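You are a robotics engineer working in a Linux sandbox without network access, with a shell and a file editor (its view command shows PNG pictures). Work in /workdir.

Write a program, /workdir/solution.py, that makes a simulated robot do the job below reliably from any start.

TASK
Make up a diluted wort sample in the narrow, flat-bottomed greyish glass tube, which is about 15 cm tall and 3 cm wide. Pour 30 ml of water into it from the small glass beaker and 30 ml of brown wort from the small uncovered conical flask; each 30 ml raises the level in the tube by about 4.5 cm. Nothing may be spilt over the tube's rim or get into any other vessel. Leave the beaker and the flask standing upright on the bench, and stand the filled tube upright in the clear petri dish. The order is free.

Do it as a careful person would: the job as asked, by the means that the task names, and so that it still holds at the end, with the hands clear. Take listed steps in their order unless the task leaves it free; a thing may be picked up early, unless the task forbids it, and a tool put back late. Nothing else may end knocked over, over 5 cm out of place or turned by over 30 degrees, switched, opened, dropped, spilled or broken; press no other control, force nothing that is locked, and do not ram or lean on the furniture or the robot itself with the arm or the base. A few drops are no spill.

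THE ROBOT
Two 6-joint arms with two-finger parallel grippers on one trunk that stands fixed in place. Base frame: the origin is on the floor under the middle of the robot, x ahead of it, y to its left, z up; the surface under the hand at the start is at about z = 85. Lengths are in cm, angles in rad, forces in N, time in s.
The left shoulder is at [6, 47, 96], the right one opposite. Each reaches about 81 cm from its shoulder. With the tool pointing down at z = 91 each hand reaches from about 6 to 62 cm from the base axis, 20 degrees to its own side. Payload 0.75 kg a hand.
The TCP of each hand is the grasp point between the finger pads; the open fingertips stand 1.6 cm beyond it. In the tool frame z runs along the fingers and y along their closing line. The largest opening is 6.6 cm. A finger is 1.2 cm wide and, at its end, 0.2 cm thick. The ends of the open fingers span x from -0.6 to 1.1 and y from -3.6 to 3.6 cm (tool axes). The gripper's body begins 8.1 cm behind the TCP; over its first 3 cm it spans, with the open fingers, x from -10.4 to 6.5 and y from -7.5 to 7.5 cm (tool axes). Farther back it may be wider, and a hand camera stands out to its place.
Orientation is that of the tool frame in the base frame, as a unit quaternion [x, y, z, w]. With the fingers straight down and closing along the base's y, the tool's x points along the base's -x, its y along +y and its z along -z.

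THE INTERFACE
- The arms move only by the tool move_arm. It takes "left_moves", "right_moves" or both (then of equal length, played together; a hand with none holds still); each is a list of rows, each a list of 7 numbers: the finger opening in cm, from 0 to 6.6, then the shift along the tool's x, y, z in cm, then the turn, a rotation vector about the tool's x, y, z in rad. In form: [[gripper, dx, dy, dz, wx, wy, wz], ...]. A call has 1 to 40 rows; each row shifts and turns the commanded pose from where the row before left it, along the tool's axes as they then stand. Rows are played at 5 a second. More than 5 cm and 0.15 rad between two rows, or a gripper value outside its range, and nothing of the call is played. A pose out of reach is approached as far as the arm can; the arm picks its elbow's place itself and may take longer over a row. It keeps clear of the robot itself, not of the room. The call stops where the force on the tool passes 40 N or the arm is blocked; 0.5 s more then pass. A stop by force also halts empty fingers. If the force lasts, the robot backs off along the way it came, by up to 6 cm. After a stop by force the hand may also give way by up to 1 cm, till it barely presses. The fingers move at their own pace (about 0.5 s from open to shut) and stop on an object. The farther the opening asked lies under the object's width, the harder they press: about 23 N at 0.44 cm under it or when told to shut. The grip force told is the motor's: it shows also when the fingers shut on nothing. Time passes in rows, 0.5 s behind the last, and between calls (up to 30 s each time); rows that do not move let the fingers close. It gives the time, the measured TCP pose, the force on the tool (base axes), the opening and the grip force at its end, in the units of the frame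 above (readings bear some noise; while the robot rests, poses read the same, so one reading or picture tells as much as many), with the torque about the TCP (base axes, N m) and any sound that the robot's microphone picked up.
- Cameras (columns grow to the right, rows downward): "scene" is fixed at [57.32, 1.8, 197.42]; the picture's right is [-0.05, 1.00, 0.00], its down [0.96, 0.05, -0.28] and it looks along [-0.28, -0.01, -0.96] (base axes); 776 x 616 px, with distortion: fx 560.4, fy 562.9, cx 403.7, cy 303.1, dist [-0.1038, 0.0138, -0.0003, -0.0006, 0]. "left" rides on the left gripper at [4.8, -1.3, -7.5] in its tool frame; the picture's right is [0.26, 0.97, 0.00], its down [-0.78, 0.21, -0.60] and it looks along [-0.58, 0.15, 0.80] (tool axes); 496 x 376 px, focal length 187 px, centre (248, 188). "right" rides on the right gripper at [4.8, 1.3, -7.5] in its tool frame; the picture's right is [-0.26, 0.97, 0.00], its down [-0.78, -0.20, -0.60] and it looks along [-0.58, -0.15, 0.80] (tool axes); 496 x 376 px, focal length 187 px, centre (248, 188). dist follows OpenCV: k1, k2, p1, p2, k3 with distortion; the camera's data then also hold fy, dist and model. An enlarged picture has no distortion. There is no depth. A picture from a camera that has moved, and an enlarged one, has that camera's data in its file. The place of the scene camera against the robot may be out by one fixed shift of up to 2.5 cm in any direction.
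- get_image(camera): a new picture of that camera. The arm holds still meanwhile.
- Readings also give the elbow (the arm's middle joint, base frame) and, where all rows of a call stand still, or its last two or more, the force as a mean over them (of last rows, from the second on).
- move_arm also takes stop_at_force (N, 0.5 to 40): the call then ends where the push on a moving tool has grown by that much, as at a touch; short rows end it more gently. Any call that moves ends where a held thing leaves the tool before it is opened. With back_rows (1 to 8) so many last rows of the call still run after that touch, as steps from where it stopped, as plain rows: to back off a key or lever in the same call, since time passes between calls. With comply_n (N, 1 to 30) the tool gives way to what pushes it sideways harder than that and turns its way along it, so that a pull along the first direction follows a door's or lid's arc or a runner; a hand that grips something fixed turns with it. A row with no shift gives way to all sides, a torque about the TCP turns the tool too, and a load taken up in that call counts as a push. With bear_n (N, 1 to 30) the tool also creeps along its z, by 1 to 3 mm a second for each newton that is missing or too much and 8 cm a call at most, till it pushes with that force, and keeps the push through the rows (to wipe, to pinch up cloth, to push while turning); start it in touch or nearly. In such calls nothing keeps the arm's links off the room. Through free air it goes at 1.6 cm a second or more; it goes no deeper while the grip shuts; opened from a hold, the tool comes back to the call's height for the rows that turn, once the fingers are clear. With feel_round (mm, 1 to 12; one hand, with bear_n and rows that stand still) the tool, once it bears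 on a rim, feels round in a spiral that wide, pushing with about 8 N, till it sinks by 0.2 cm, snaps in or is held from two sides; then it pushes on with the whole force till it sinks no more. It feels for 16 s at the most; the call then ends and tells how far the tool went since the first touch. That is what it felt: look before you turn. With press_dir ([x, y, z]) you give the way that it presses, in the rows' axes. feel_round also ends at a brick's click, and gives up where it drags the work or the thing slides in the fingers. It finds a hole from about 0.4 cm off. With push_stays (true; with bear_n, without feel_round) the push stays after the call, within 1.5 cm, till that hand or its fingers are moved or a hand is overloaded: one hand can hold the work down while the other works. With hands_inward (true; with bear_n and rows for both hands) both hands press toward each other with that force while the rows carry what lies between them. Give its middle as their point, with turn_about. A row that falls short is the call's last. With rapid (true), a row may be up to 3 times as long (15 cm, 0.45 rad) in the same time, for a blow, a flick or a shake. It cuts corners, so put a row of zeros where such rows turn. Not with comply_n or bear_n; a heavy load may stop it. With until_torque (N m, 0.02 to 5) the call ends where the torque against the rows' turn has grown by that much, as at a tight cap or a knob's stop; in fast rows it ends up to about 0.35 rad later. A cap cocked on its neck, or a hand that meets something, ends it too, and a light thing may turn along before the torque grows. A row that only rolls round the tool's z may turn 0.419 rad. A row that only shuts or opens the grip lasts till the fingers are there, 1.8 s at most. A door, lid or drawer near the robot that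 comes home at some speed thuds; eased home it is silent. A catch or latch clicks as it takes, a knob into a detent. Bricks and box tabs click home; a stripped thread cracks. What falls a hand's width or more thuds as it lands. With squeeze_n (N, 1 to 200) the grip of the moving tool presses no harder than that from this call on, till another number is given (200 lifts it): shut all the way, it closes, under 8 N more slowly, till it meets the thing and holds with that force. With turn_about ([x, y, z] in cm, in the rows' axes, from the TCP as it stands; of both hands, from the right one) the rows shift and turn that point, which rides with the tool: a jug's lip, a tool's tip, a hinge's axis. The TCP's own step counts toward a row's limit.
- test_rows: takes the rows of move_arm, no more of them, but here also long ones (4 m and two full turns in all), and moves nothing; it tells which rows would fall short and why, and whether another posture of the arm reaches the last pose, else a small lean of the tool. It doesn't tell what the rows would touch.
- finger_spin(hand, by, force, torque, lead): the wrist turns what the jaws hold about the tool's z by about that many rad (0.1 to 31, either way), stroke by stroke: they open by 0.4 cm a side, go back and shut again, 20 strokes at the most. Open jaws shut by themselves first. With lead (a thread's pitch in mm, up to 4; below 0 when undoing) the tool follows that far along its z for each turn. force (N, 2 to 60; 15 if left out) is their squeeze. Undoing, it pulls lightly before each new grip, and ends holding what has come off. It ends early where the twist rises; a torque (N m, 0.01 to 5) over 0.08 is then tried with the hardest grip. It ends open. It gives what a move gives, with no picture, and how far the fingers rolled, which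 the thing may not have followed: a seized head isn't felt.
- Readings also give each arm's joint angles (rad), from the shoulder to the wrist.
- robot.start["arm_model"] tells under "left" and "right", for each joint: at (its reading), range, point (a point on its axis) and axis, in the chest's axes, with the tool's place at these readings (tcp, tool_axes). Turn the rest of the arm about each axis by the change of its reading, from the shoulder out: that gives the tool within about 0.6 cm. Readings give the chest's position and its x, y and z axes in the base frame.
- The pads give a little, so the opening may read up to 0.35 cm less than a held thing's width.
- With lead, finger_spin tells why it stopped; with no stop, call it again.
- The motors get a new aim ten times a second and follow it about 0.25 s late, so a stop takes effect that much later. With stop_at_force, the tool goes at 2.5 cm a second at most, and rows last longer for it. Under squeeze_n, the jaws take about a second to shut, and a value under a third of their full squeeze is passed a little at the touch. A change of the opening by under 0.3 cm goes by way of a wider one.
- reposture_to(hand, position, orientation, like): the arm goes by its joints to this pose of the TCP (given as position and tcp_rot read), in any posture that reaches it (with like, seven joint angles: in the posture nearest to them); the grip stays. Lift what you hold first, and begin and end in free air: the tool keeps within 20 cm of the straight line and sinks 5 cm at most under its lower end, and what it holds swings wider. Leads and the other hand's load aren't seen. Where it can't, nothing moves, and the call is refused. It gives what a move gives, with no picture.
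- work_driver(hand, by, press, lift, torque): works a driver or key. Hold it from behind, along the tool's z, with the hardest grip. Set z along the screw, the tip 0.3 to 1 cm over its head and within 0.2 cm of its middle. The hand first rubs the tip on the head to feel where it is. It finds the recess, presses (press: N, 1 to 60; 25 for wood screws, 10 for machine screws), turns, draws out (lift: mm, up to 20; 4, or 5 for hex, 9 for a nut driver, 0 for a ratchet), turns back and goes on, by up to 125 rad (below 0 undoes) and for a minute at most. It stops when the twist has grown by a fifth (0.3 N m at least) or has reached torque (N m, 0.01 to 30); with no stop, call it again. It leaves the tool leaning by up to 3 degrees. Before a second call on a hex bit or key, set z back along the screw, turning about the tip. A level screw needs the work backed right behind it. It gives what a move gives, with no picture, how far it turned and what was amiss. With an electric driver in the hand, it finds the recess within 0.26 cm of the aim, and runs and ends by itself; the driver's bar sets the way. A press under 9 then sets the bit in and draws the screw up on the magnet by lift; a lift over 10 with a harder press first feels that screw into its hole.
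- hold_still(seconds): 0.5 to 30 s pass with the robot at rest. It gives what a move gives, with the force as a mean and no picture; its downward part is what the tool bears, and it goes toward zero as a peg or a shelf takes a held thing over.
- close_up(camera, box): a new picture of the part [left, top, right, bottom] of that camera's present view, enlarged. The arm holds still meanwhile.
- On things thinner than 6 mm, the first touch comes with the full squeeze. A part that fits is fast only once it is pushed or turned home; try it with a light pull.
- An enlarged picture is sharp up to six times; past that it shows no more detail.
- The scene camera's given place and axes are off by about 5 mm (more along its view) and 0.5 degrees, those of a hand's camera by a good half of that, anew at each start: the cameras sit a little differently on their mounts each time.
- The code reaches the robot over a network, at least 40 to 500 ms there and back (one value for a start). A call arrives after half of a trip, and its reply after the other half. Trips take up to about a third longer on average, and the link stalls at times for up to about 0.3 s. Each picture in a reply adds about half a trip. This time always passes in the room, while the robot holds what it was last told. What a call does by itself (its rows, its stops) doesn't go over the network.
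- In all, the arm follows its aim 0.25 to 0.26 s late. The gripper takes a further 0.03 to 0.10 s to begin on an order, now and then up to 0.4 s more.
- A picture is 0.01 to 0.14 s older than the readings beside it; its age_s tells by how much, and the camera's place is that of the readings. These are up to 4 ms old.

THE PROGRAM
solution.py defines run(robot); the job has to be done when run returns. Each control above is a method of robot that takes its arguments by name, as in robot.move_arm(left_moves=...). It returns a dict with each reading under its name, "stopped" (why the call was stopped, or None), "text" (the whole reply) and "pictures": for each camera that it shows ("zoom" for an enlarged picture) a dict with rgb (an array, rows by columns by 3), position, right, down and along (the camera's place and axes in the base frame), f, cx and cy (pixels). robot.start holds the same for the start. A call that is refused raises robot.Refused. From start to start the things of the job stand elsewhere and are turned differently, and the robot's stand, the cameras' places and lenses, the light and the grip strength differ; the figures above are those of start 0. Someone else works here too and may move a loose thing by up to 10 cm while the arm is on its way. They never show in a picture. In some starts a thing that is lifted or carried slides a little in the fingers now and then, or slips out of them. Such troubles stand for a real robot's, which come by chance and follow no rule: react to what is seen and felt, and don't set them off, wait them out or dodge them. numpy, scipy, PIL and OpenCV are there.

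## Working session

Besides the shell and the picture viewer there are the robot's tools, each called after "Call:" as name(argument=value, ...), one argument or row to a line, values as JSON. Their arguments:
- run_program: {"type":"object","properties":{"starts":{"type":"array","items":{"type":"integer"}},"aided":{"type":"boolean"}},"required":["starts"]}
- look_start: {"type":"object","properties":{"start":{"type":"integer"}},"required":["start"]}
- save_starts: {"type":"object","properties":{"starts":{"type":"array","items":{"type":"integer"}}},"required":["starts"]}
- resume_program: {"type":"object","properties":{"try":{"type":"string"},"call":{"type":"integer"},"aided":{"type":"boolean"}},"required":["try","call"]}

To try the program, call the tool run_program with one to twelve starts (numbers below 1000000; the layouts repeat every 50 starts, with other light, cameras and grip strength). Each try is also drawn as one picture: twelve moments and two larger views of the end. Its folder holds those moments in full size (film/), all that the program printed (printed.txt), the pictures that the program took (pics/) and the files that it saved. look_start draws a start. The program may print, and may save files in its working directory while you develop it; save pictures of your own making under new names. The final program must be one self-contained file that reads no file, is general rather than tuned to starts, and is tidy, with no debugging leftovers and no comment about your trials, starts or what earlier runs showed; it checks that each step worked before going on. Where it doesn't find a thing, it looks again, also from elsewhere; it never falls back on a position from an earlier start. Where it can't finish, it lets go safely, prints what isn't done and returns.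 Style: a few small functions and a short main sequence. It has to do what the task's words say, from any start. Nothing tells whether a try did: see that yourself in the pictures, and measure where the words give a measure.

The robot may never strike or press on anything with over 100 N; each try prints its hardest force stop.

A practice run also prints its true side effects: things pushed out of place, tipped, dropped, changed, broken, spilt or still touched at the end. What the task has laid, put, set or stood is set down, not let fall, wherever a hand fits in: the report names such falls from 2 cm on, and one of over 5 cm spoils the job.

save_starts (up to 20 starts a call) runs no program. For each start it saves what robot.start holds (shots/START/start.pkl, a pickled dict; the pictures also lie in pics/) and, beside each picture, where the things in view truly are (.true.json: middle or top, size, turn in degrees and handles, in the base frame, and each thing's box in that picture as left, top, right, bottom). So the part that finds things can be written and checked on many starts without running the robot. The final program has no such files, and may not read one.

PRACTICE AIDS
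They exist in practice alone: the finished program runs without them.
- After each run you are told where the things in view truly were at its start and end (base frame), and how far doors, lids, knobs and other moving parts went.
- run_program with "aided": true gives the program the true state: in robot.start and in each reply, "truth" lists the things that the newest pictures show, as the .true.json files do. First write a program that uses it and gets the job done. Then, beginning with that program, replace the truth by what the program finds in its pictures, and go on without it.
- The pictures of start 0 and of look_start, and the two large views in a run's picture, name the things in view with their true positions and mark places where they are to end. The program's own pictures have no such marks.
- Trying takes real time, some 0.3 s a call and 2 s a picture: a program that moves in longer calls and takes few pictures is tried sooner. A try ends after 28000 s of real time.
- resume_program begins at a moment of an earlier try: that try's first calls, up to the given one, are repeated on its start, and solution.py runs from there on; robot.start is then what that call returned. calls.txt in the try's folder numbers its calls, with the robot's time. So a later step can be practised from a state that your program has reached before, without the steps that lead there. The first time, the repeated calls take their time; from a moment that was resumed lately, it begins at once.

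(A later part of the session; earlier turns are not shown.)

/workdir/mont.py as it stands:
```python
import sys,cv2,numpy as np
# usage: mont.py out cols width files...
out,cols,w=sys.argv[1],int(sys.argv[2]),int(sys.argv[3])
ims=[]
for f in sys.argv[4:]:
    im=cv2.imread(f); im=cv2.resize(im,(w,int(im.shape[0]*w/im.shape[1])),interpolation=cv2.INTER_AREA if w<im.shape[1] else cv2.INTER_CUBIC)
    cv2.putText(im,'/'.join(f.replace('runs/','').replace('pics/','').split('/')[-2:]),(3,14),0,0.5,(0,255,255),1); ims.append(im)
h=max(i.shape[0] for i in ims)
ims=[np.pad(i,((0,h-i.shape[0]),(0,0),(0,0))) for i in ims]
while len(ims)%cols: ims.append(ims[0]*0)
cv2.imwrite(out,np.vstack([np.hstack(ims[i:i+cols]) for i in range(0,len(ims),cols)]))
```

```bash
cd /workdir; head -5 runs/010_start50/printed.txt; cat runs/010_start50/calls.txt | head -12; head -26 runs/010_start1/printed.txt; ls runs/010_start1/*.jpg | tr '\n' ' '; python3 mont.py m.png 3 620 runs/010_start1/s0{02,03,04,05,09,10,11,12,13,14}*.jpg runs/010_start50/s00{2,3}*.jpg
```

```text
spout off by 127.89464223566478
  TEXT ['stops so far: 1, the hardest at 40 N', 'stopped in row 2 (right hand): the force on the tool passed its limit at 40 N (the readings are from after the stop); the commanded pose is now the measured one']
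  STOPPED stopped in row 2 (right hand): the force on the tool passed its limit at 40 N (the readings are from after the stop); the commanded pose is now the measured one
   true ['small beaker', [36.2, 5.2, 89.8], 122.0, 0, [85.0, 94.6]]
  TEXT ['stops so far: 1, the hardest at 40 N']
1 0.2 s get_image
2 4.7 s move_arm
3 6.5 s move_arm
4 6.7 s get_image
5 7.1 s close_up
6 8.6 s move_arm
7 10.0 s move_arm
8 11.7 s move_arm
9 15.1 s move_arm
10 15.3 s get_image
11 16.6 s move_arm
12 18.4 s move_arm
spout off by -0.042056661626577445
   true ['small beaker', [37.2, -5.8, 89.8], -15.0, 0, [85.0, 94.6]]
[12.9] shut right p [40.61 -5.7  93.29] lag [-0.09  0.08  1.13] [ 0.97  0.04 -0.42] q [ 0.73  0.36  1.68  0.73  0.64 -1.15] w 0.97 33.4 F [-3.7, -7.5, 11.0]
   true ['small beaker', [37.4, -5.8, 89.9], -5.0, 2, [85.0, 94.9]]
   true ['small beaker', [37.7, -5.7, 103.5], -11.0, 2, [98.5, 108.4]]
[16.4] up right p [ 40.8   -5.67 106.92] lag [ 0.1   0.11 -2.24] [-1.65  1.75  0.27] q [ 0.73  0.28  1.31  0.46  1.07 -0.79] w 0.73 33.3 F [-0.6, 1.4, -11.3]
   true ['small beaker', [38.6, -25.3, 108.4], -61.0, 6, [103.1, 113.6]]
   true ['comparison tube', [48.1, 7.6, 92.5], 161.0, 0, [85.0, 100.0]]
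[34.5] shut left p [48.37  7.44 97.72] lag [-0.05  0.1  -0.17] [ 0.7  -0.1  -0.15] q [-0.96  0.42  1.55  1.11  0.73 -1.52] w 2.83 32.9 F [-6.6, 10.0, 0.8]
   true ['comparison tube', [48.2, 7.6, 92.5], 160.0, 1, [85.0, 100.0]]
   true ['comparison tube', [48.4, 7.2, 107.2], 161.0, 2, [99.6, 114.7]]
[38.0] up left p [ 48.74   7.03 112.46] lag [ 0.32 -0.31 -2.43] [2.58 1.05 0.14] q [-0.96  0.38  1.12  0.76  1.05 -0.98] w 2.83 33.0 F [-1.4, 4.4, -11.0]
[43.1] place left p [39.07 -4.   97.89] lag [-0.04 -0.08  0.48] [ 0.07 -0.55  0.05] q [-1.15  0.45  1.51  1.06  0.55 -1.34] w 2.83 33.3 F [0.0, -5.0, 8.2]
   true ['comparison tube', [39.0, -3.8, 92.5], 136.0, 0, [85.0, 100.0]]
[50.3] obs left p [ 26.1    2.87 106.62] lag [ 0.14 -0.24 -2.02] [ 2.96 -0.5  -0.26] q [-1.34  0.19  1.42  0.54  1.24 -1.03] w 6.59 0.2 F [0.5, 3.2, -10.1]
   true ['small beaker', [50.8, -6.9, 106.4], -15.0, 5, [101.2, 111.6]]
   true ['small beaker', [49.1, -6.1, 103.4], -14.0, 45, [97.1, 109.6]]
[59.6]  right p [ 48.83  -5.53 108.25] lag [ 0.32  0.23 -2.1 ] [-1.79  1.69 -0.39] q [ 0.83  0.27  1.44 -0.36  0.51 -0.57] w 0.73 33.0 F [14.9, 16.2, 2.4]
   true ['small beaker', [45.9, -5.5, 103.4], -17.0, 57, [97.3, 109.5]]
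[63.7]  right p [ 44.37  -4.89 107.81] lag [ 0.07  0.15 -1.5 ] [-1.14  0.72 -0.27] q [ 0.95  0.17  1.67 -1.08  0.4   0.08] w 0.7 32.9 F [4.9, 9.3, -2.8]
[69.1] obs left p [ 38.29  11.05 108.4 ] lag [-0.18  0.1  -0.24] [ 0.82 -0.33  0.06] q [-0.68  0.12  1.46 -0.43  1.14  0.85] w 6.59 0.1 F [-14.0, 9.3, -8.5]
[73.0] 58 right p [ 44.41  -4.86 108.29] lag [ 0.18  0.06 -0.45] [-0.35  0.55 -0.11] q [ 0.96  0.17  1.69 -1.22  0.41  0.18] w 0.7 32.8 F [6.3, 6.4, 1.7]
   true ['small beaker', [46.1, -5.5, 104.0], -19.0, 60, [97.9, 110.0]]
[76.7] 60 right p [ 43.93  -4.82 107.9 ] lag [ 0.03  0.   -0.01] [ 0.02  0.02 -0.17] q [ 0.98  0.17  1.72 -1.35  0.43  0.29] w 0.7 33.4 F [4.2, 3.6, 3.7]
   true ['small beaker', [45.9, -5.5, 103.7], -19.0, 63, [97.8, 109.6]]
[80.0] 62 right p [ 43.85  -4.79 107.83] lag [-0.02 -0.08  0.21] [0.24 0.08 0.08] q [ 0.99  0.17  1.73 -1.41  0.44  0.33] w 0.7 32.5 F [0.2, -1.8, 1.7]
runs/010_start1/s001_scene_.jpg runs/010_start1/s002_right_.jpg runs/010_start1/s003_scene_pre.jpg runs/010_start1/s004_right_held.jpg runs/010_start1/s005_scene_held.jpg runs/010_start1/s006_scene_.jpg runs/010_start1/s007_left_.jpg runs/010_start1/s008_scene_pre.jpg runs/010_start1/s009_left_obs.jpg runs/010_start1/s010_left_obs.jpg runs/010_start1/s011_left_.jpg runs/010_start1/s012_right_.jpg runs/010_start1/s013_left_obs.jpg runs/010_start1/s014_left_.jpg runs/010_start1/s015_scene_58.jpg runs/010_start1/s016_left_58.jpg runs/010_start1/s017_scene_60.jpg runs/010_start1/s018_left_60.jpg runs/010_start1/s019_scene_62.jpg runs/010_start1/s020_left_62.jpg runs/010_start1/s021_scene_63.jpg runs/010_start1/s022_left_63.jpg runs/010_start1/s023_scene_64.jpg runs/010_start1/s024_left_64.jpg runs/010_start1/s025_scene_65.jpg runs/010_start1/s026_left_65.jpg runs/010_start1/s027_scene_66.jpg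 runs/010_start1/s028_left_66.jpg runs/010_start1/s029_scene_67.jpg runs/010_start1/s030_left_67.jpg runs/010_start1/s031_scene_68.jpg runs/010_start1/s032_left_68.jpg runs/010_start1/s033_scene_69.jpg runs/010_start1/s034_left_69.jpg runs/010_start1/s035_scene_70.jpg runs/010_start1/s036_left_70.jpg runs/010_start1/s037_scene_71.jpg runs/010_start1/s038_left_71.jpg runs/010_start1/s039_scene_72.jpg runs/010_start1/s040_left_72.jpg runs/010_start1/s041_scene_72.jpg runs/010_start1/s042_left_72.jpg 
```

View /workdir/m.png

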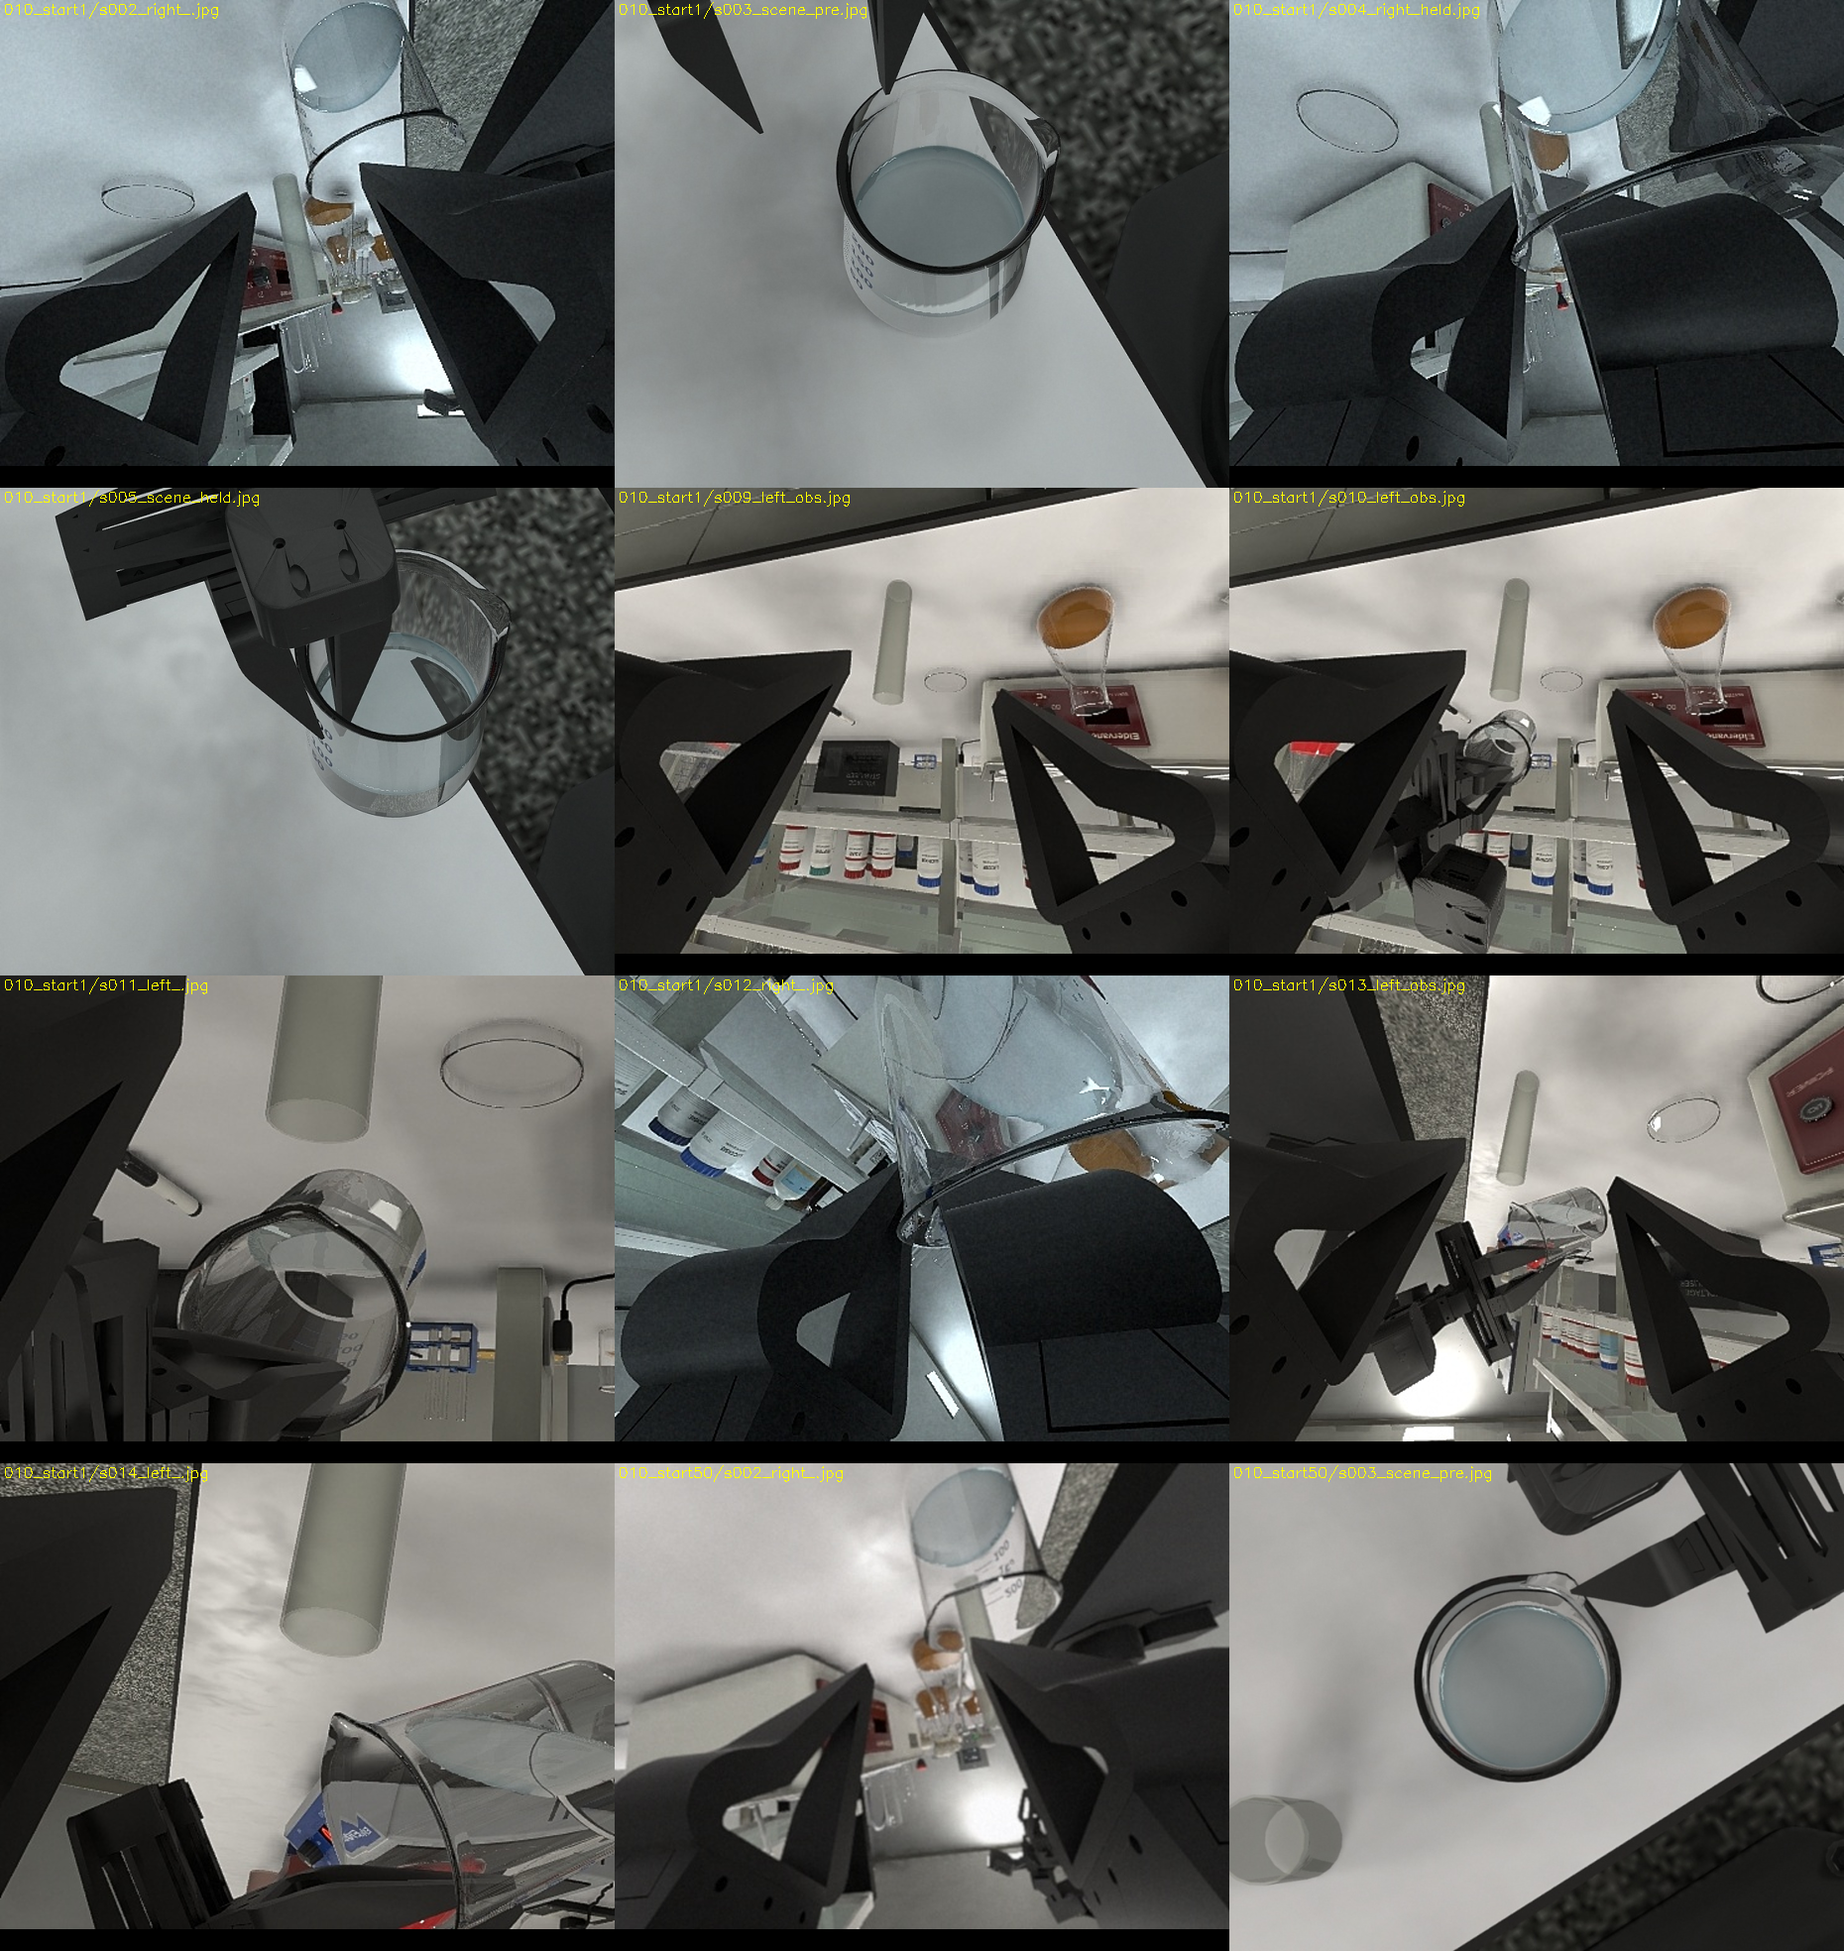

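```bash
cd /workdir; ls; ls runs; cat lib.py; echo ------; cat solution.py
```

```text
__pycache__
cam.py
exp1.py
lib.py
m.png
m0.png
m1.png
m2.png
m3.png
mont.py
ov.py
pics
runs
shots
solution.py
st1.pkl
st2.pkl
start0
tab.py
003_start0
004_start0
005_start0
006_start0
007_start0
008_start0
009_start50
010_start1
010_start50
import numpy as np, cv2, pickle
from scipy.spatial.transform import Rotation as Rot
np.set_printoptions(precision=2,suppress=True,linewidth=170)
UP=np.array([0,0,1.])
SIDE={'left':1,'right':-1}
UPPER,FORE,HAND,CRANK=30.59,30.0,19.97,0.1962
LIMITS=np.array([[-3.05,3.05],[-1.815,1.22],[0.035,3.1],[-3.05,3.05],[-1.83,2.2],[-3.05,3.05]])
def rot(axis,a):
    return Rot.from_rotvec(np.asarray(axis,float)*a).as_matrix()
def rz(a): return rot(UP,a)
def ry(a): return rot([0,1,0],a)
def pose(p=(0,0,0),R=np.eye(3)):
    T=np.eye(4);T[:3,:3]=R;T[:3,3]=p;return T
inv=np.linalg.inv
def aim(yaw,pitch): return rz(yaw)@ry(np.pi/2+pitch)
def shoulder(side): return np.array([6,47.*SIDE[side],96])
def fk(side,q):
    A=rz(q[0]); F=A@ry(q[1]+q[2]); R=F@rz(q[3])@ry(q[4])@rz(q[5])
    return pose(shoulder(side)+UPPER*(A@ry(q[1]+CRANK))[:,2]+FORE*F[:,2]+HAND*R[:,2],R)
def wrap(a): return (a+np.pi)%(2*np.pi)-np.pi
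def ik(side,T,near=np.zeros(6)):
    w=T[:3,3]-HAND*T[:3,2]-shoulder(side); d=np.linalg.norm(w)
    if d>UPPER+FORE-0.01: return None
    q0=np.arctan2(w[1],w[0])
    q1=np.arccos(w[2]/d)-np.arccos((UPPER**2+d*d-FORE**2)/(2*UPPER*d))-CRANK
    q2=np.arccos((d*d-UPPER**2-FORE**2)/(2*UPPER*FORE))+CRANK
    W=(rz(q0)@ry(q1+q2)).T@T[:3,:3]
    a=np.array([np.arctan2(W[1,2],W[0,2]),np.arccos(np.clip(W[2,2],-1,1)),np.arctan2(W[2,1],-W[2,0])])
    c=[near[3:]+wrap(x-near[3:]) for x in (a,a*[1,-1,1]+[np.pi,0,np.pi])]
    return np.r_[q0,q1,q2,min(c,key=lambda x:np.abs(x-near[3:]).sum())]
def between(A,B,s):
    v=Rot.from_matrix(A[:3,:3].T@B[:3,:3]).as_rotvec()
    return pose(A[:3,3]+s*(B[:3,3]-A[:3,3]),A[:3,:3]@rot(v,s))
def gap(A,B):
    D=inv(A)@B
    return np.linalg.norm(D[:3,3]),Rot.from_matrix(D[:3,:3]).magnitude()
def project(p, P):
    P=np.asarray(P,float)-np.asarray(p['position'])
    z=P@np.asarray(p['along']); x=P@np.asarray(p['right'])/z; y=P@np.asarray(p['down'])/z
    if p.get('dist') is not None:
        k1,k2,p1,p2,k3=p['dist']; r=x*x+y*y; g=1+k1*r+k2*r*r+k3*r**3
        x,y=x*g+2*p1*x*y+p2*(r+2*x*x), y*g+p1*(r+2*y*y)+2*p2*x*y
    return np.stack([p['f']*x+p['cx'], p.get('fy',p['f'])*y+p['cy']],-1)
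class Rig:
    def __init__(s,robot):
        s.robot=robot; s.last=robot.start; s.truth=robot.start.get('truth'); s.n=0
        s.arms={k:Arm(s,k) for k in SIDE}
        s.cam={}
        for c in ('scene','left','right'):
            p=robot.start['pictures'].get(c) or robot.get_image(camera=c)['pictures'][c]
            s.cam[c]=p
            if c in SIDE: s.arms[c].mount=inv(s.arms[c].T)@pose(p['position'],np.c_[p['right'],p['down'],p['along']])
    def true(s,name):
        return [t for t in s.truth if name in t['name']][0]
    def view(s,c):
        p=dict(s.cam[c])
        if c in SIDE:
            C=s.arms[c].T@s.arms[c].mount; p.update(position=C[:3,3],right=C[:3,0],down=C[:3,1],along=C[:3,2])
        return p
    def shot(s,c,at=None,half=6,tag=''):
        if at is None:
            r=s.robot.get_image(camera=c); p=r['pictures'][c]
        else:
            v=s.view(c); h,w=v['rgb'].shape[:2]
            u=project(v,at); k=min(max(v['f']*half/((np.asarray(at)-v['position'])@v['along']),h/12),h/2); hs=np.array([k*w/h,k])
            u=np.clip(u,hs,[w,h]-hs)
            r=s.robot.close_up(camera=c,box=[float(x) for x in np.r_[u-hs,u+hs]]); p=r['pictures']['zoom']
        s.truth=r.get('truth') or s.truth
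        s.n+=1
        pickle.dump(dict(pic=p,truth=s.truth,cam=c,T={k:a.T for k,a in s.arms.items()},q={k:a.q for k,a in s.arms.items()}),open(f's{s.n:03d}_{c}_{tag}.pkl','wb'))
        cv2.imwrite(f's{s.n:03d}_{c}_{tag}.jpg',p['rgb'][...,::-1],[1,95])
        return p
class Arm:
    def __init__(s,rig,side):
        s.rig=rig;s.side=side; s.cmd=s.T; s.grip=6.6 if s.width>6 else 0
    def get(s,k): return s.rig.last[f'{s.side}_{k}']
    @property
    def T(s): return pose(s.get('position'),Rot.from_quat(s.get('tcp_rot')).as_matrix())
    @property
    def q(s):
        k=-SIDE[s.side]; return np.delete(s.get('joint angles'),2)*[k,1,1,k,1,k]
    @property
    def width(s): return s.get('grip_width')
    def play(s,poses,**kw):
        rows=[]
        for T in poses:
            D=inv(s.cmd)@T; s.cmd=T
            rows.append([float(x) for x in (s.grip,*D[:3,3],*Rot.from_matrix(D[:3,:3]).as_rotvec())])
        for i in range(0,len(rows),40):
            r=s.rig.last=s.rig.robot.move_arm(**{s.side+'_moves':rows[i:i+40]},**kw)
            s.rig.truth=r.get('truth') or s.rig.truth
            ex=[l for l in r['text'].split('\n') if not l.startswith(('left_','right_','chest','clock')) and 'joints allow' not in l]
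            if ex: print('  TEXT',ex)
            if r['stopped'] or ex:
                print('  STOPPED',r['stopped']); s.cmd=s.T; return False
        return True
    def line(s,T,v=15,w=0.45,**kw):
        d,a=gap(s.cmd,T); n=int(np.ceil(5*max(d/v,a/w,0.2)))
        t=np.arange(1,n+1)/n
        return s.play([between(s.cmd,T,x) for x in t*t*(3-2*t)],**kw)
    def swing(s,T,near=np.zeros(6),**kw):
        q0=ik(s.side,s.cmd,s.q); q1=ik(s.side,T,near)
        if abs(q0[4])<0.1: q0=s.q
        n=3
        while True:
            t=np.arange(0,n+1)/n; P=[fk(s.side,q0+(q1-q0)*x) for x in t*t*(3-2*t)]; P[0]=s.cmd
            g=np.array([gap(a,b) for a,b in zip(P,P[1:])]).max(0)
            if g[0]<4.8 and g[1]<0.145: break
            n+=1
        return s.play(P[1:],**kw)
    def jaws(s,g,n=4,**kw):
        s.grip=g; return s.play([s.cmd]*n,**kw)
    def report(s,tag=''):
        D=s.T[:3,3]-s.cmd[:3,3]; e=Rot.from_matrix(s.T[:3,:3]@s.cmd[:3,:3].T).as_rotvec()
        print(f"[{s.rig.last['clock']}] {tag} {s.side} p",s.T[:3,3],'lag',D,np.degrees(e),'q',s.q,'w',s.width,s.get('gripper_force'),'F',s.get('contact_force'))
def bearing(a,c):
    d=np.asarray(c)[:2]-shoulder(a.side)[:2]; return np.arctan2(d[1],d[0])
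def up(T,h): return pose((0,0,h))@T
def go(a,T,n=1,**kw):
    "move so that the reading comes to T"
    for i in range(n):
        C=pose(T[:3,3]+a.cmd[:3,3]-a.T[:3,3],a.cmd[:3,:3]@a.T[:3,:3].T@T[:3,:3])
        if not a.line(C,**kw): return False
    return True
------
import sys; sys.path.insert(0,'/workdir')
from lib import *
rad=np.radians
def run(robot):
    g=Rig(robot); L,R=g.arms['left'],g.arms['right']
    tr=lambda n: print('   true',[v for k,v in g.true(n).items() if k!='size'])
    def pick(a,n,grasp,opening=6.6):
        for i in range(3):
            g.shot('scene'); c=np.array(g.true(n)['centre'])
            G=pose([c[0],c[1],85])@grasp; a.grip=opening
            a.line(up(G@pose((0,0,-7)),12),v=15,w=0.45); go(a,G@pose((0,0,-6))); g.shot(a.side); g.shot('scene',c,9,'pre')
            c=np.array(g.true(n)['centre']); G=pose([c[0],c[1],85])@grasp
            go(a,G,2); tr(n); a.jaws(0); a.report('shut'); tr(n)
            hold=inv(pose([c[0],c[1],85]))@a.T
            if a.line(up(a.cmd,17),v=7): tr(n); a.report('up'); return hold
    b=np.array(g.true('beaker')['centre']); sp=rad(g.true('beaker')['yaw']+180)
    yaw=bearing(R,b)+rad(26)
    print('spout off by',np.degrees(wrap(sp-yaw-np.pi/2)))
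    hold=pick(R,'beaker',pose(R=rz(yaw))@pose((0,-3.4,8.0),aim(0,rad(50))),4.5)
    hold=pose(R=rz(-yaw-np.pi/2))@hold
    g.shot('right',tag='held'); g.shot('scene',R.T[:3,3],9,'held')
    go(R,pose((38,-25,102),rz(rad(120)))@hold,v=8,w=0.3); tr('beaker')
    S=np.array([39,-4,100.])
    t=np.array(g.true('tube')['centre'])
    pick(L,'tube',pose((0,0,12.7),aim(bearing(L,t)+rad(35),0.6)))
    P=pose([S[0],S[1],97.5],aim(bearing(L,S)+rad(25),0.6))
    L.line(up(P,17)); go(L,up(P,1.5)); go(L,P); L.report('place'); L.jaws(6.6); L.line(L.cmd@pose((0,0,-8))); tr('tube')
    S[:2]=g.true('tube')['centre'][:2]
    L.line(up(L.cmd,10),v=15)
    psi=bearing(R,S)-rad(25); h=psi+rad(138)
    def obs(az):
        Rm=aim(az+np.pi,rad(55)); C=S+[23*np.cos(az),23*np.sin(az),12]
        L.line(pose(C-Rm@L.mount[:3,3],Rm)); L.report('obs')
    obs(psi+rad(130)); g.shot('left',tag='obs')
    def at(tilt,z,back=0.5):
        Y=rz(h)
        return pose(S+z*UP-back*Y[:,0],Y@ry(np.radians(tilt)))@pose((-3.75,0,-9.6))@hold
    go(R,at(0,11,8),v=8,w=.3); tr('beaker')
    go(R,at(45,6,4),w=0.25); tr('beaker'); R.report()
    go(R,at(55,2.5),2,v=3,w=0.1); tr('beaker'); R.report()
    g.shot('left',tag='obs');g.shot('left',S+3*UP,7); g.shot('right')
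    obs(psi+rad(70)); g.shot('left',tag='obs');g.shot('left',S+3*UP,7)
    for tilt in (58,60,62,63,64,65,66,67,68,69,70,71,72):
        go(R,at(tilt,2.0),v=3,w=0.03); R.report(tilt); tr('beaker')
        g.shot('scene',S,7,tilt); g.shot('left',S-3*UP,12,tilt)
    go(R,at(45,4),w=0.2); robot.hold_still(seconds=2);g.shot('scene',S,10,tilt); g.shot('left',S-3*UP,12,tilt)
```

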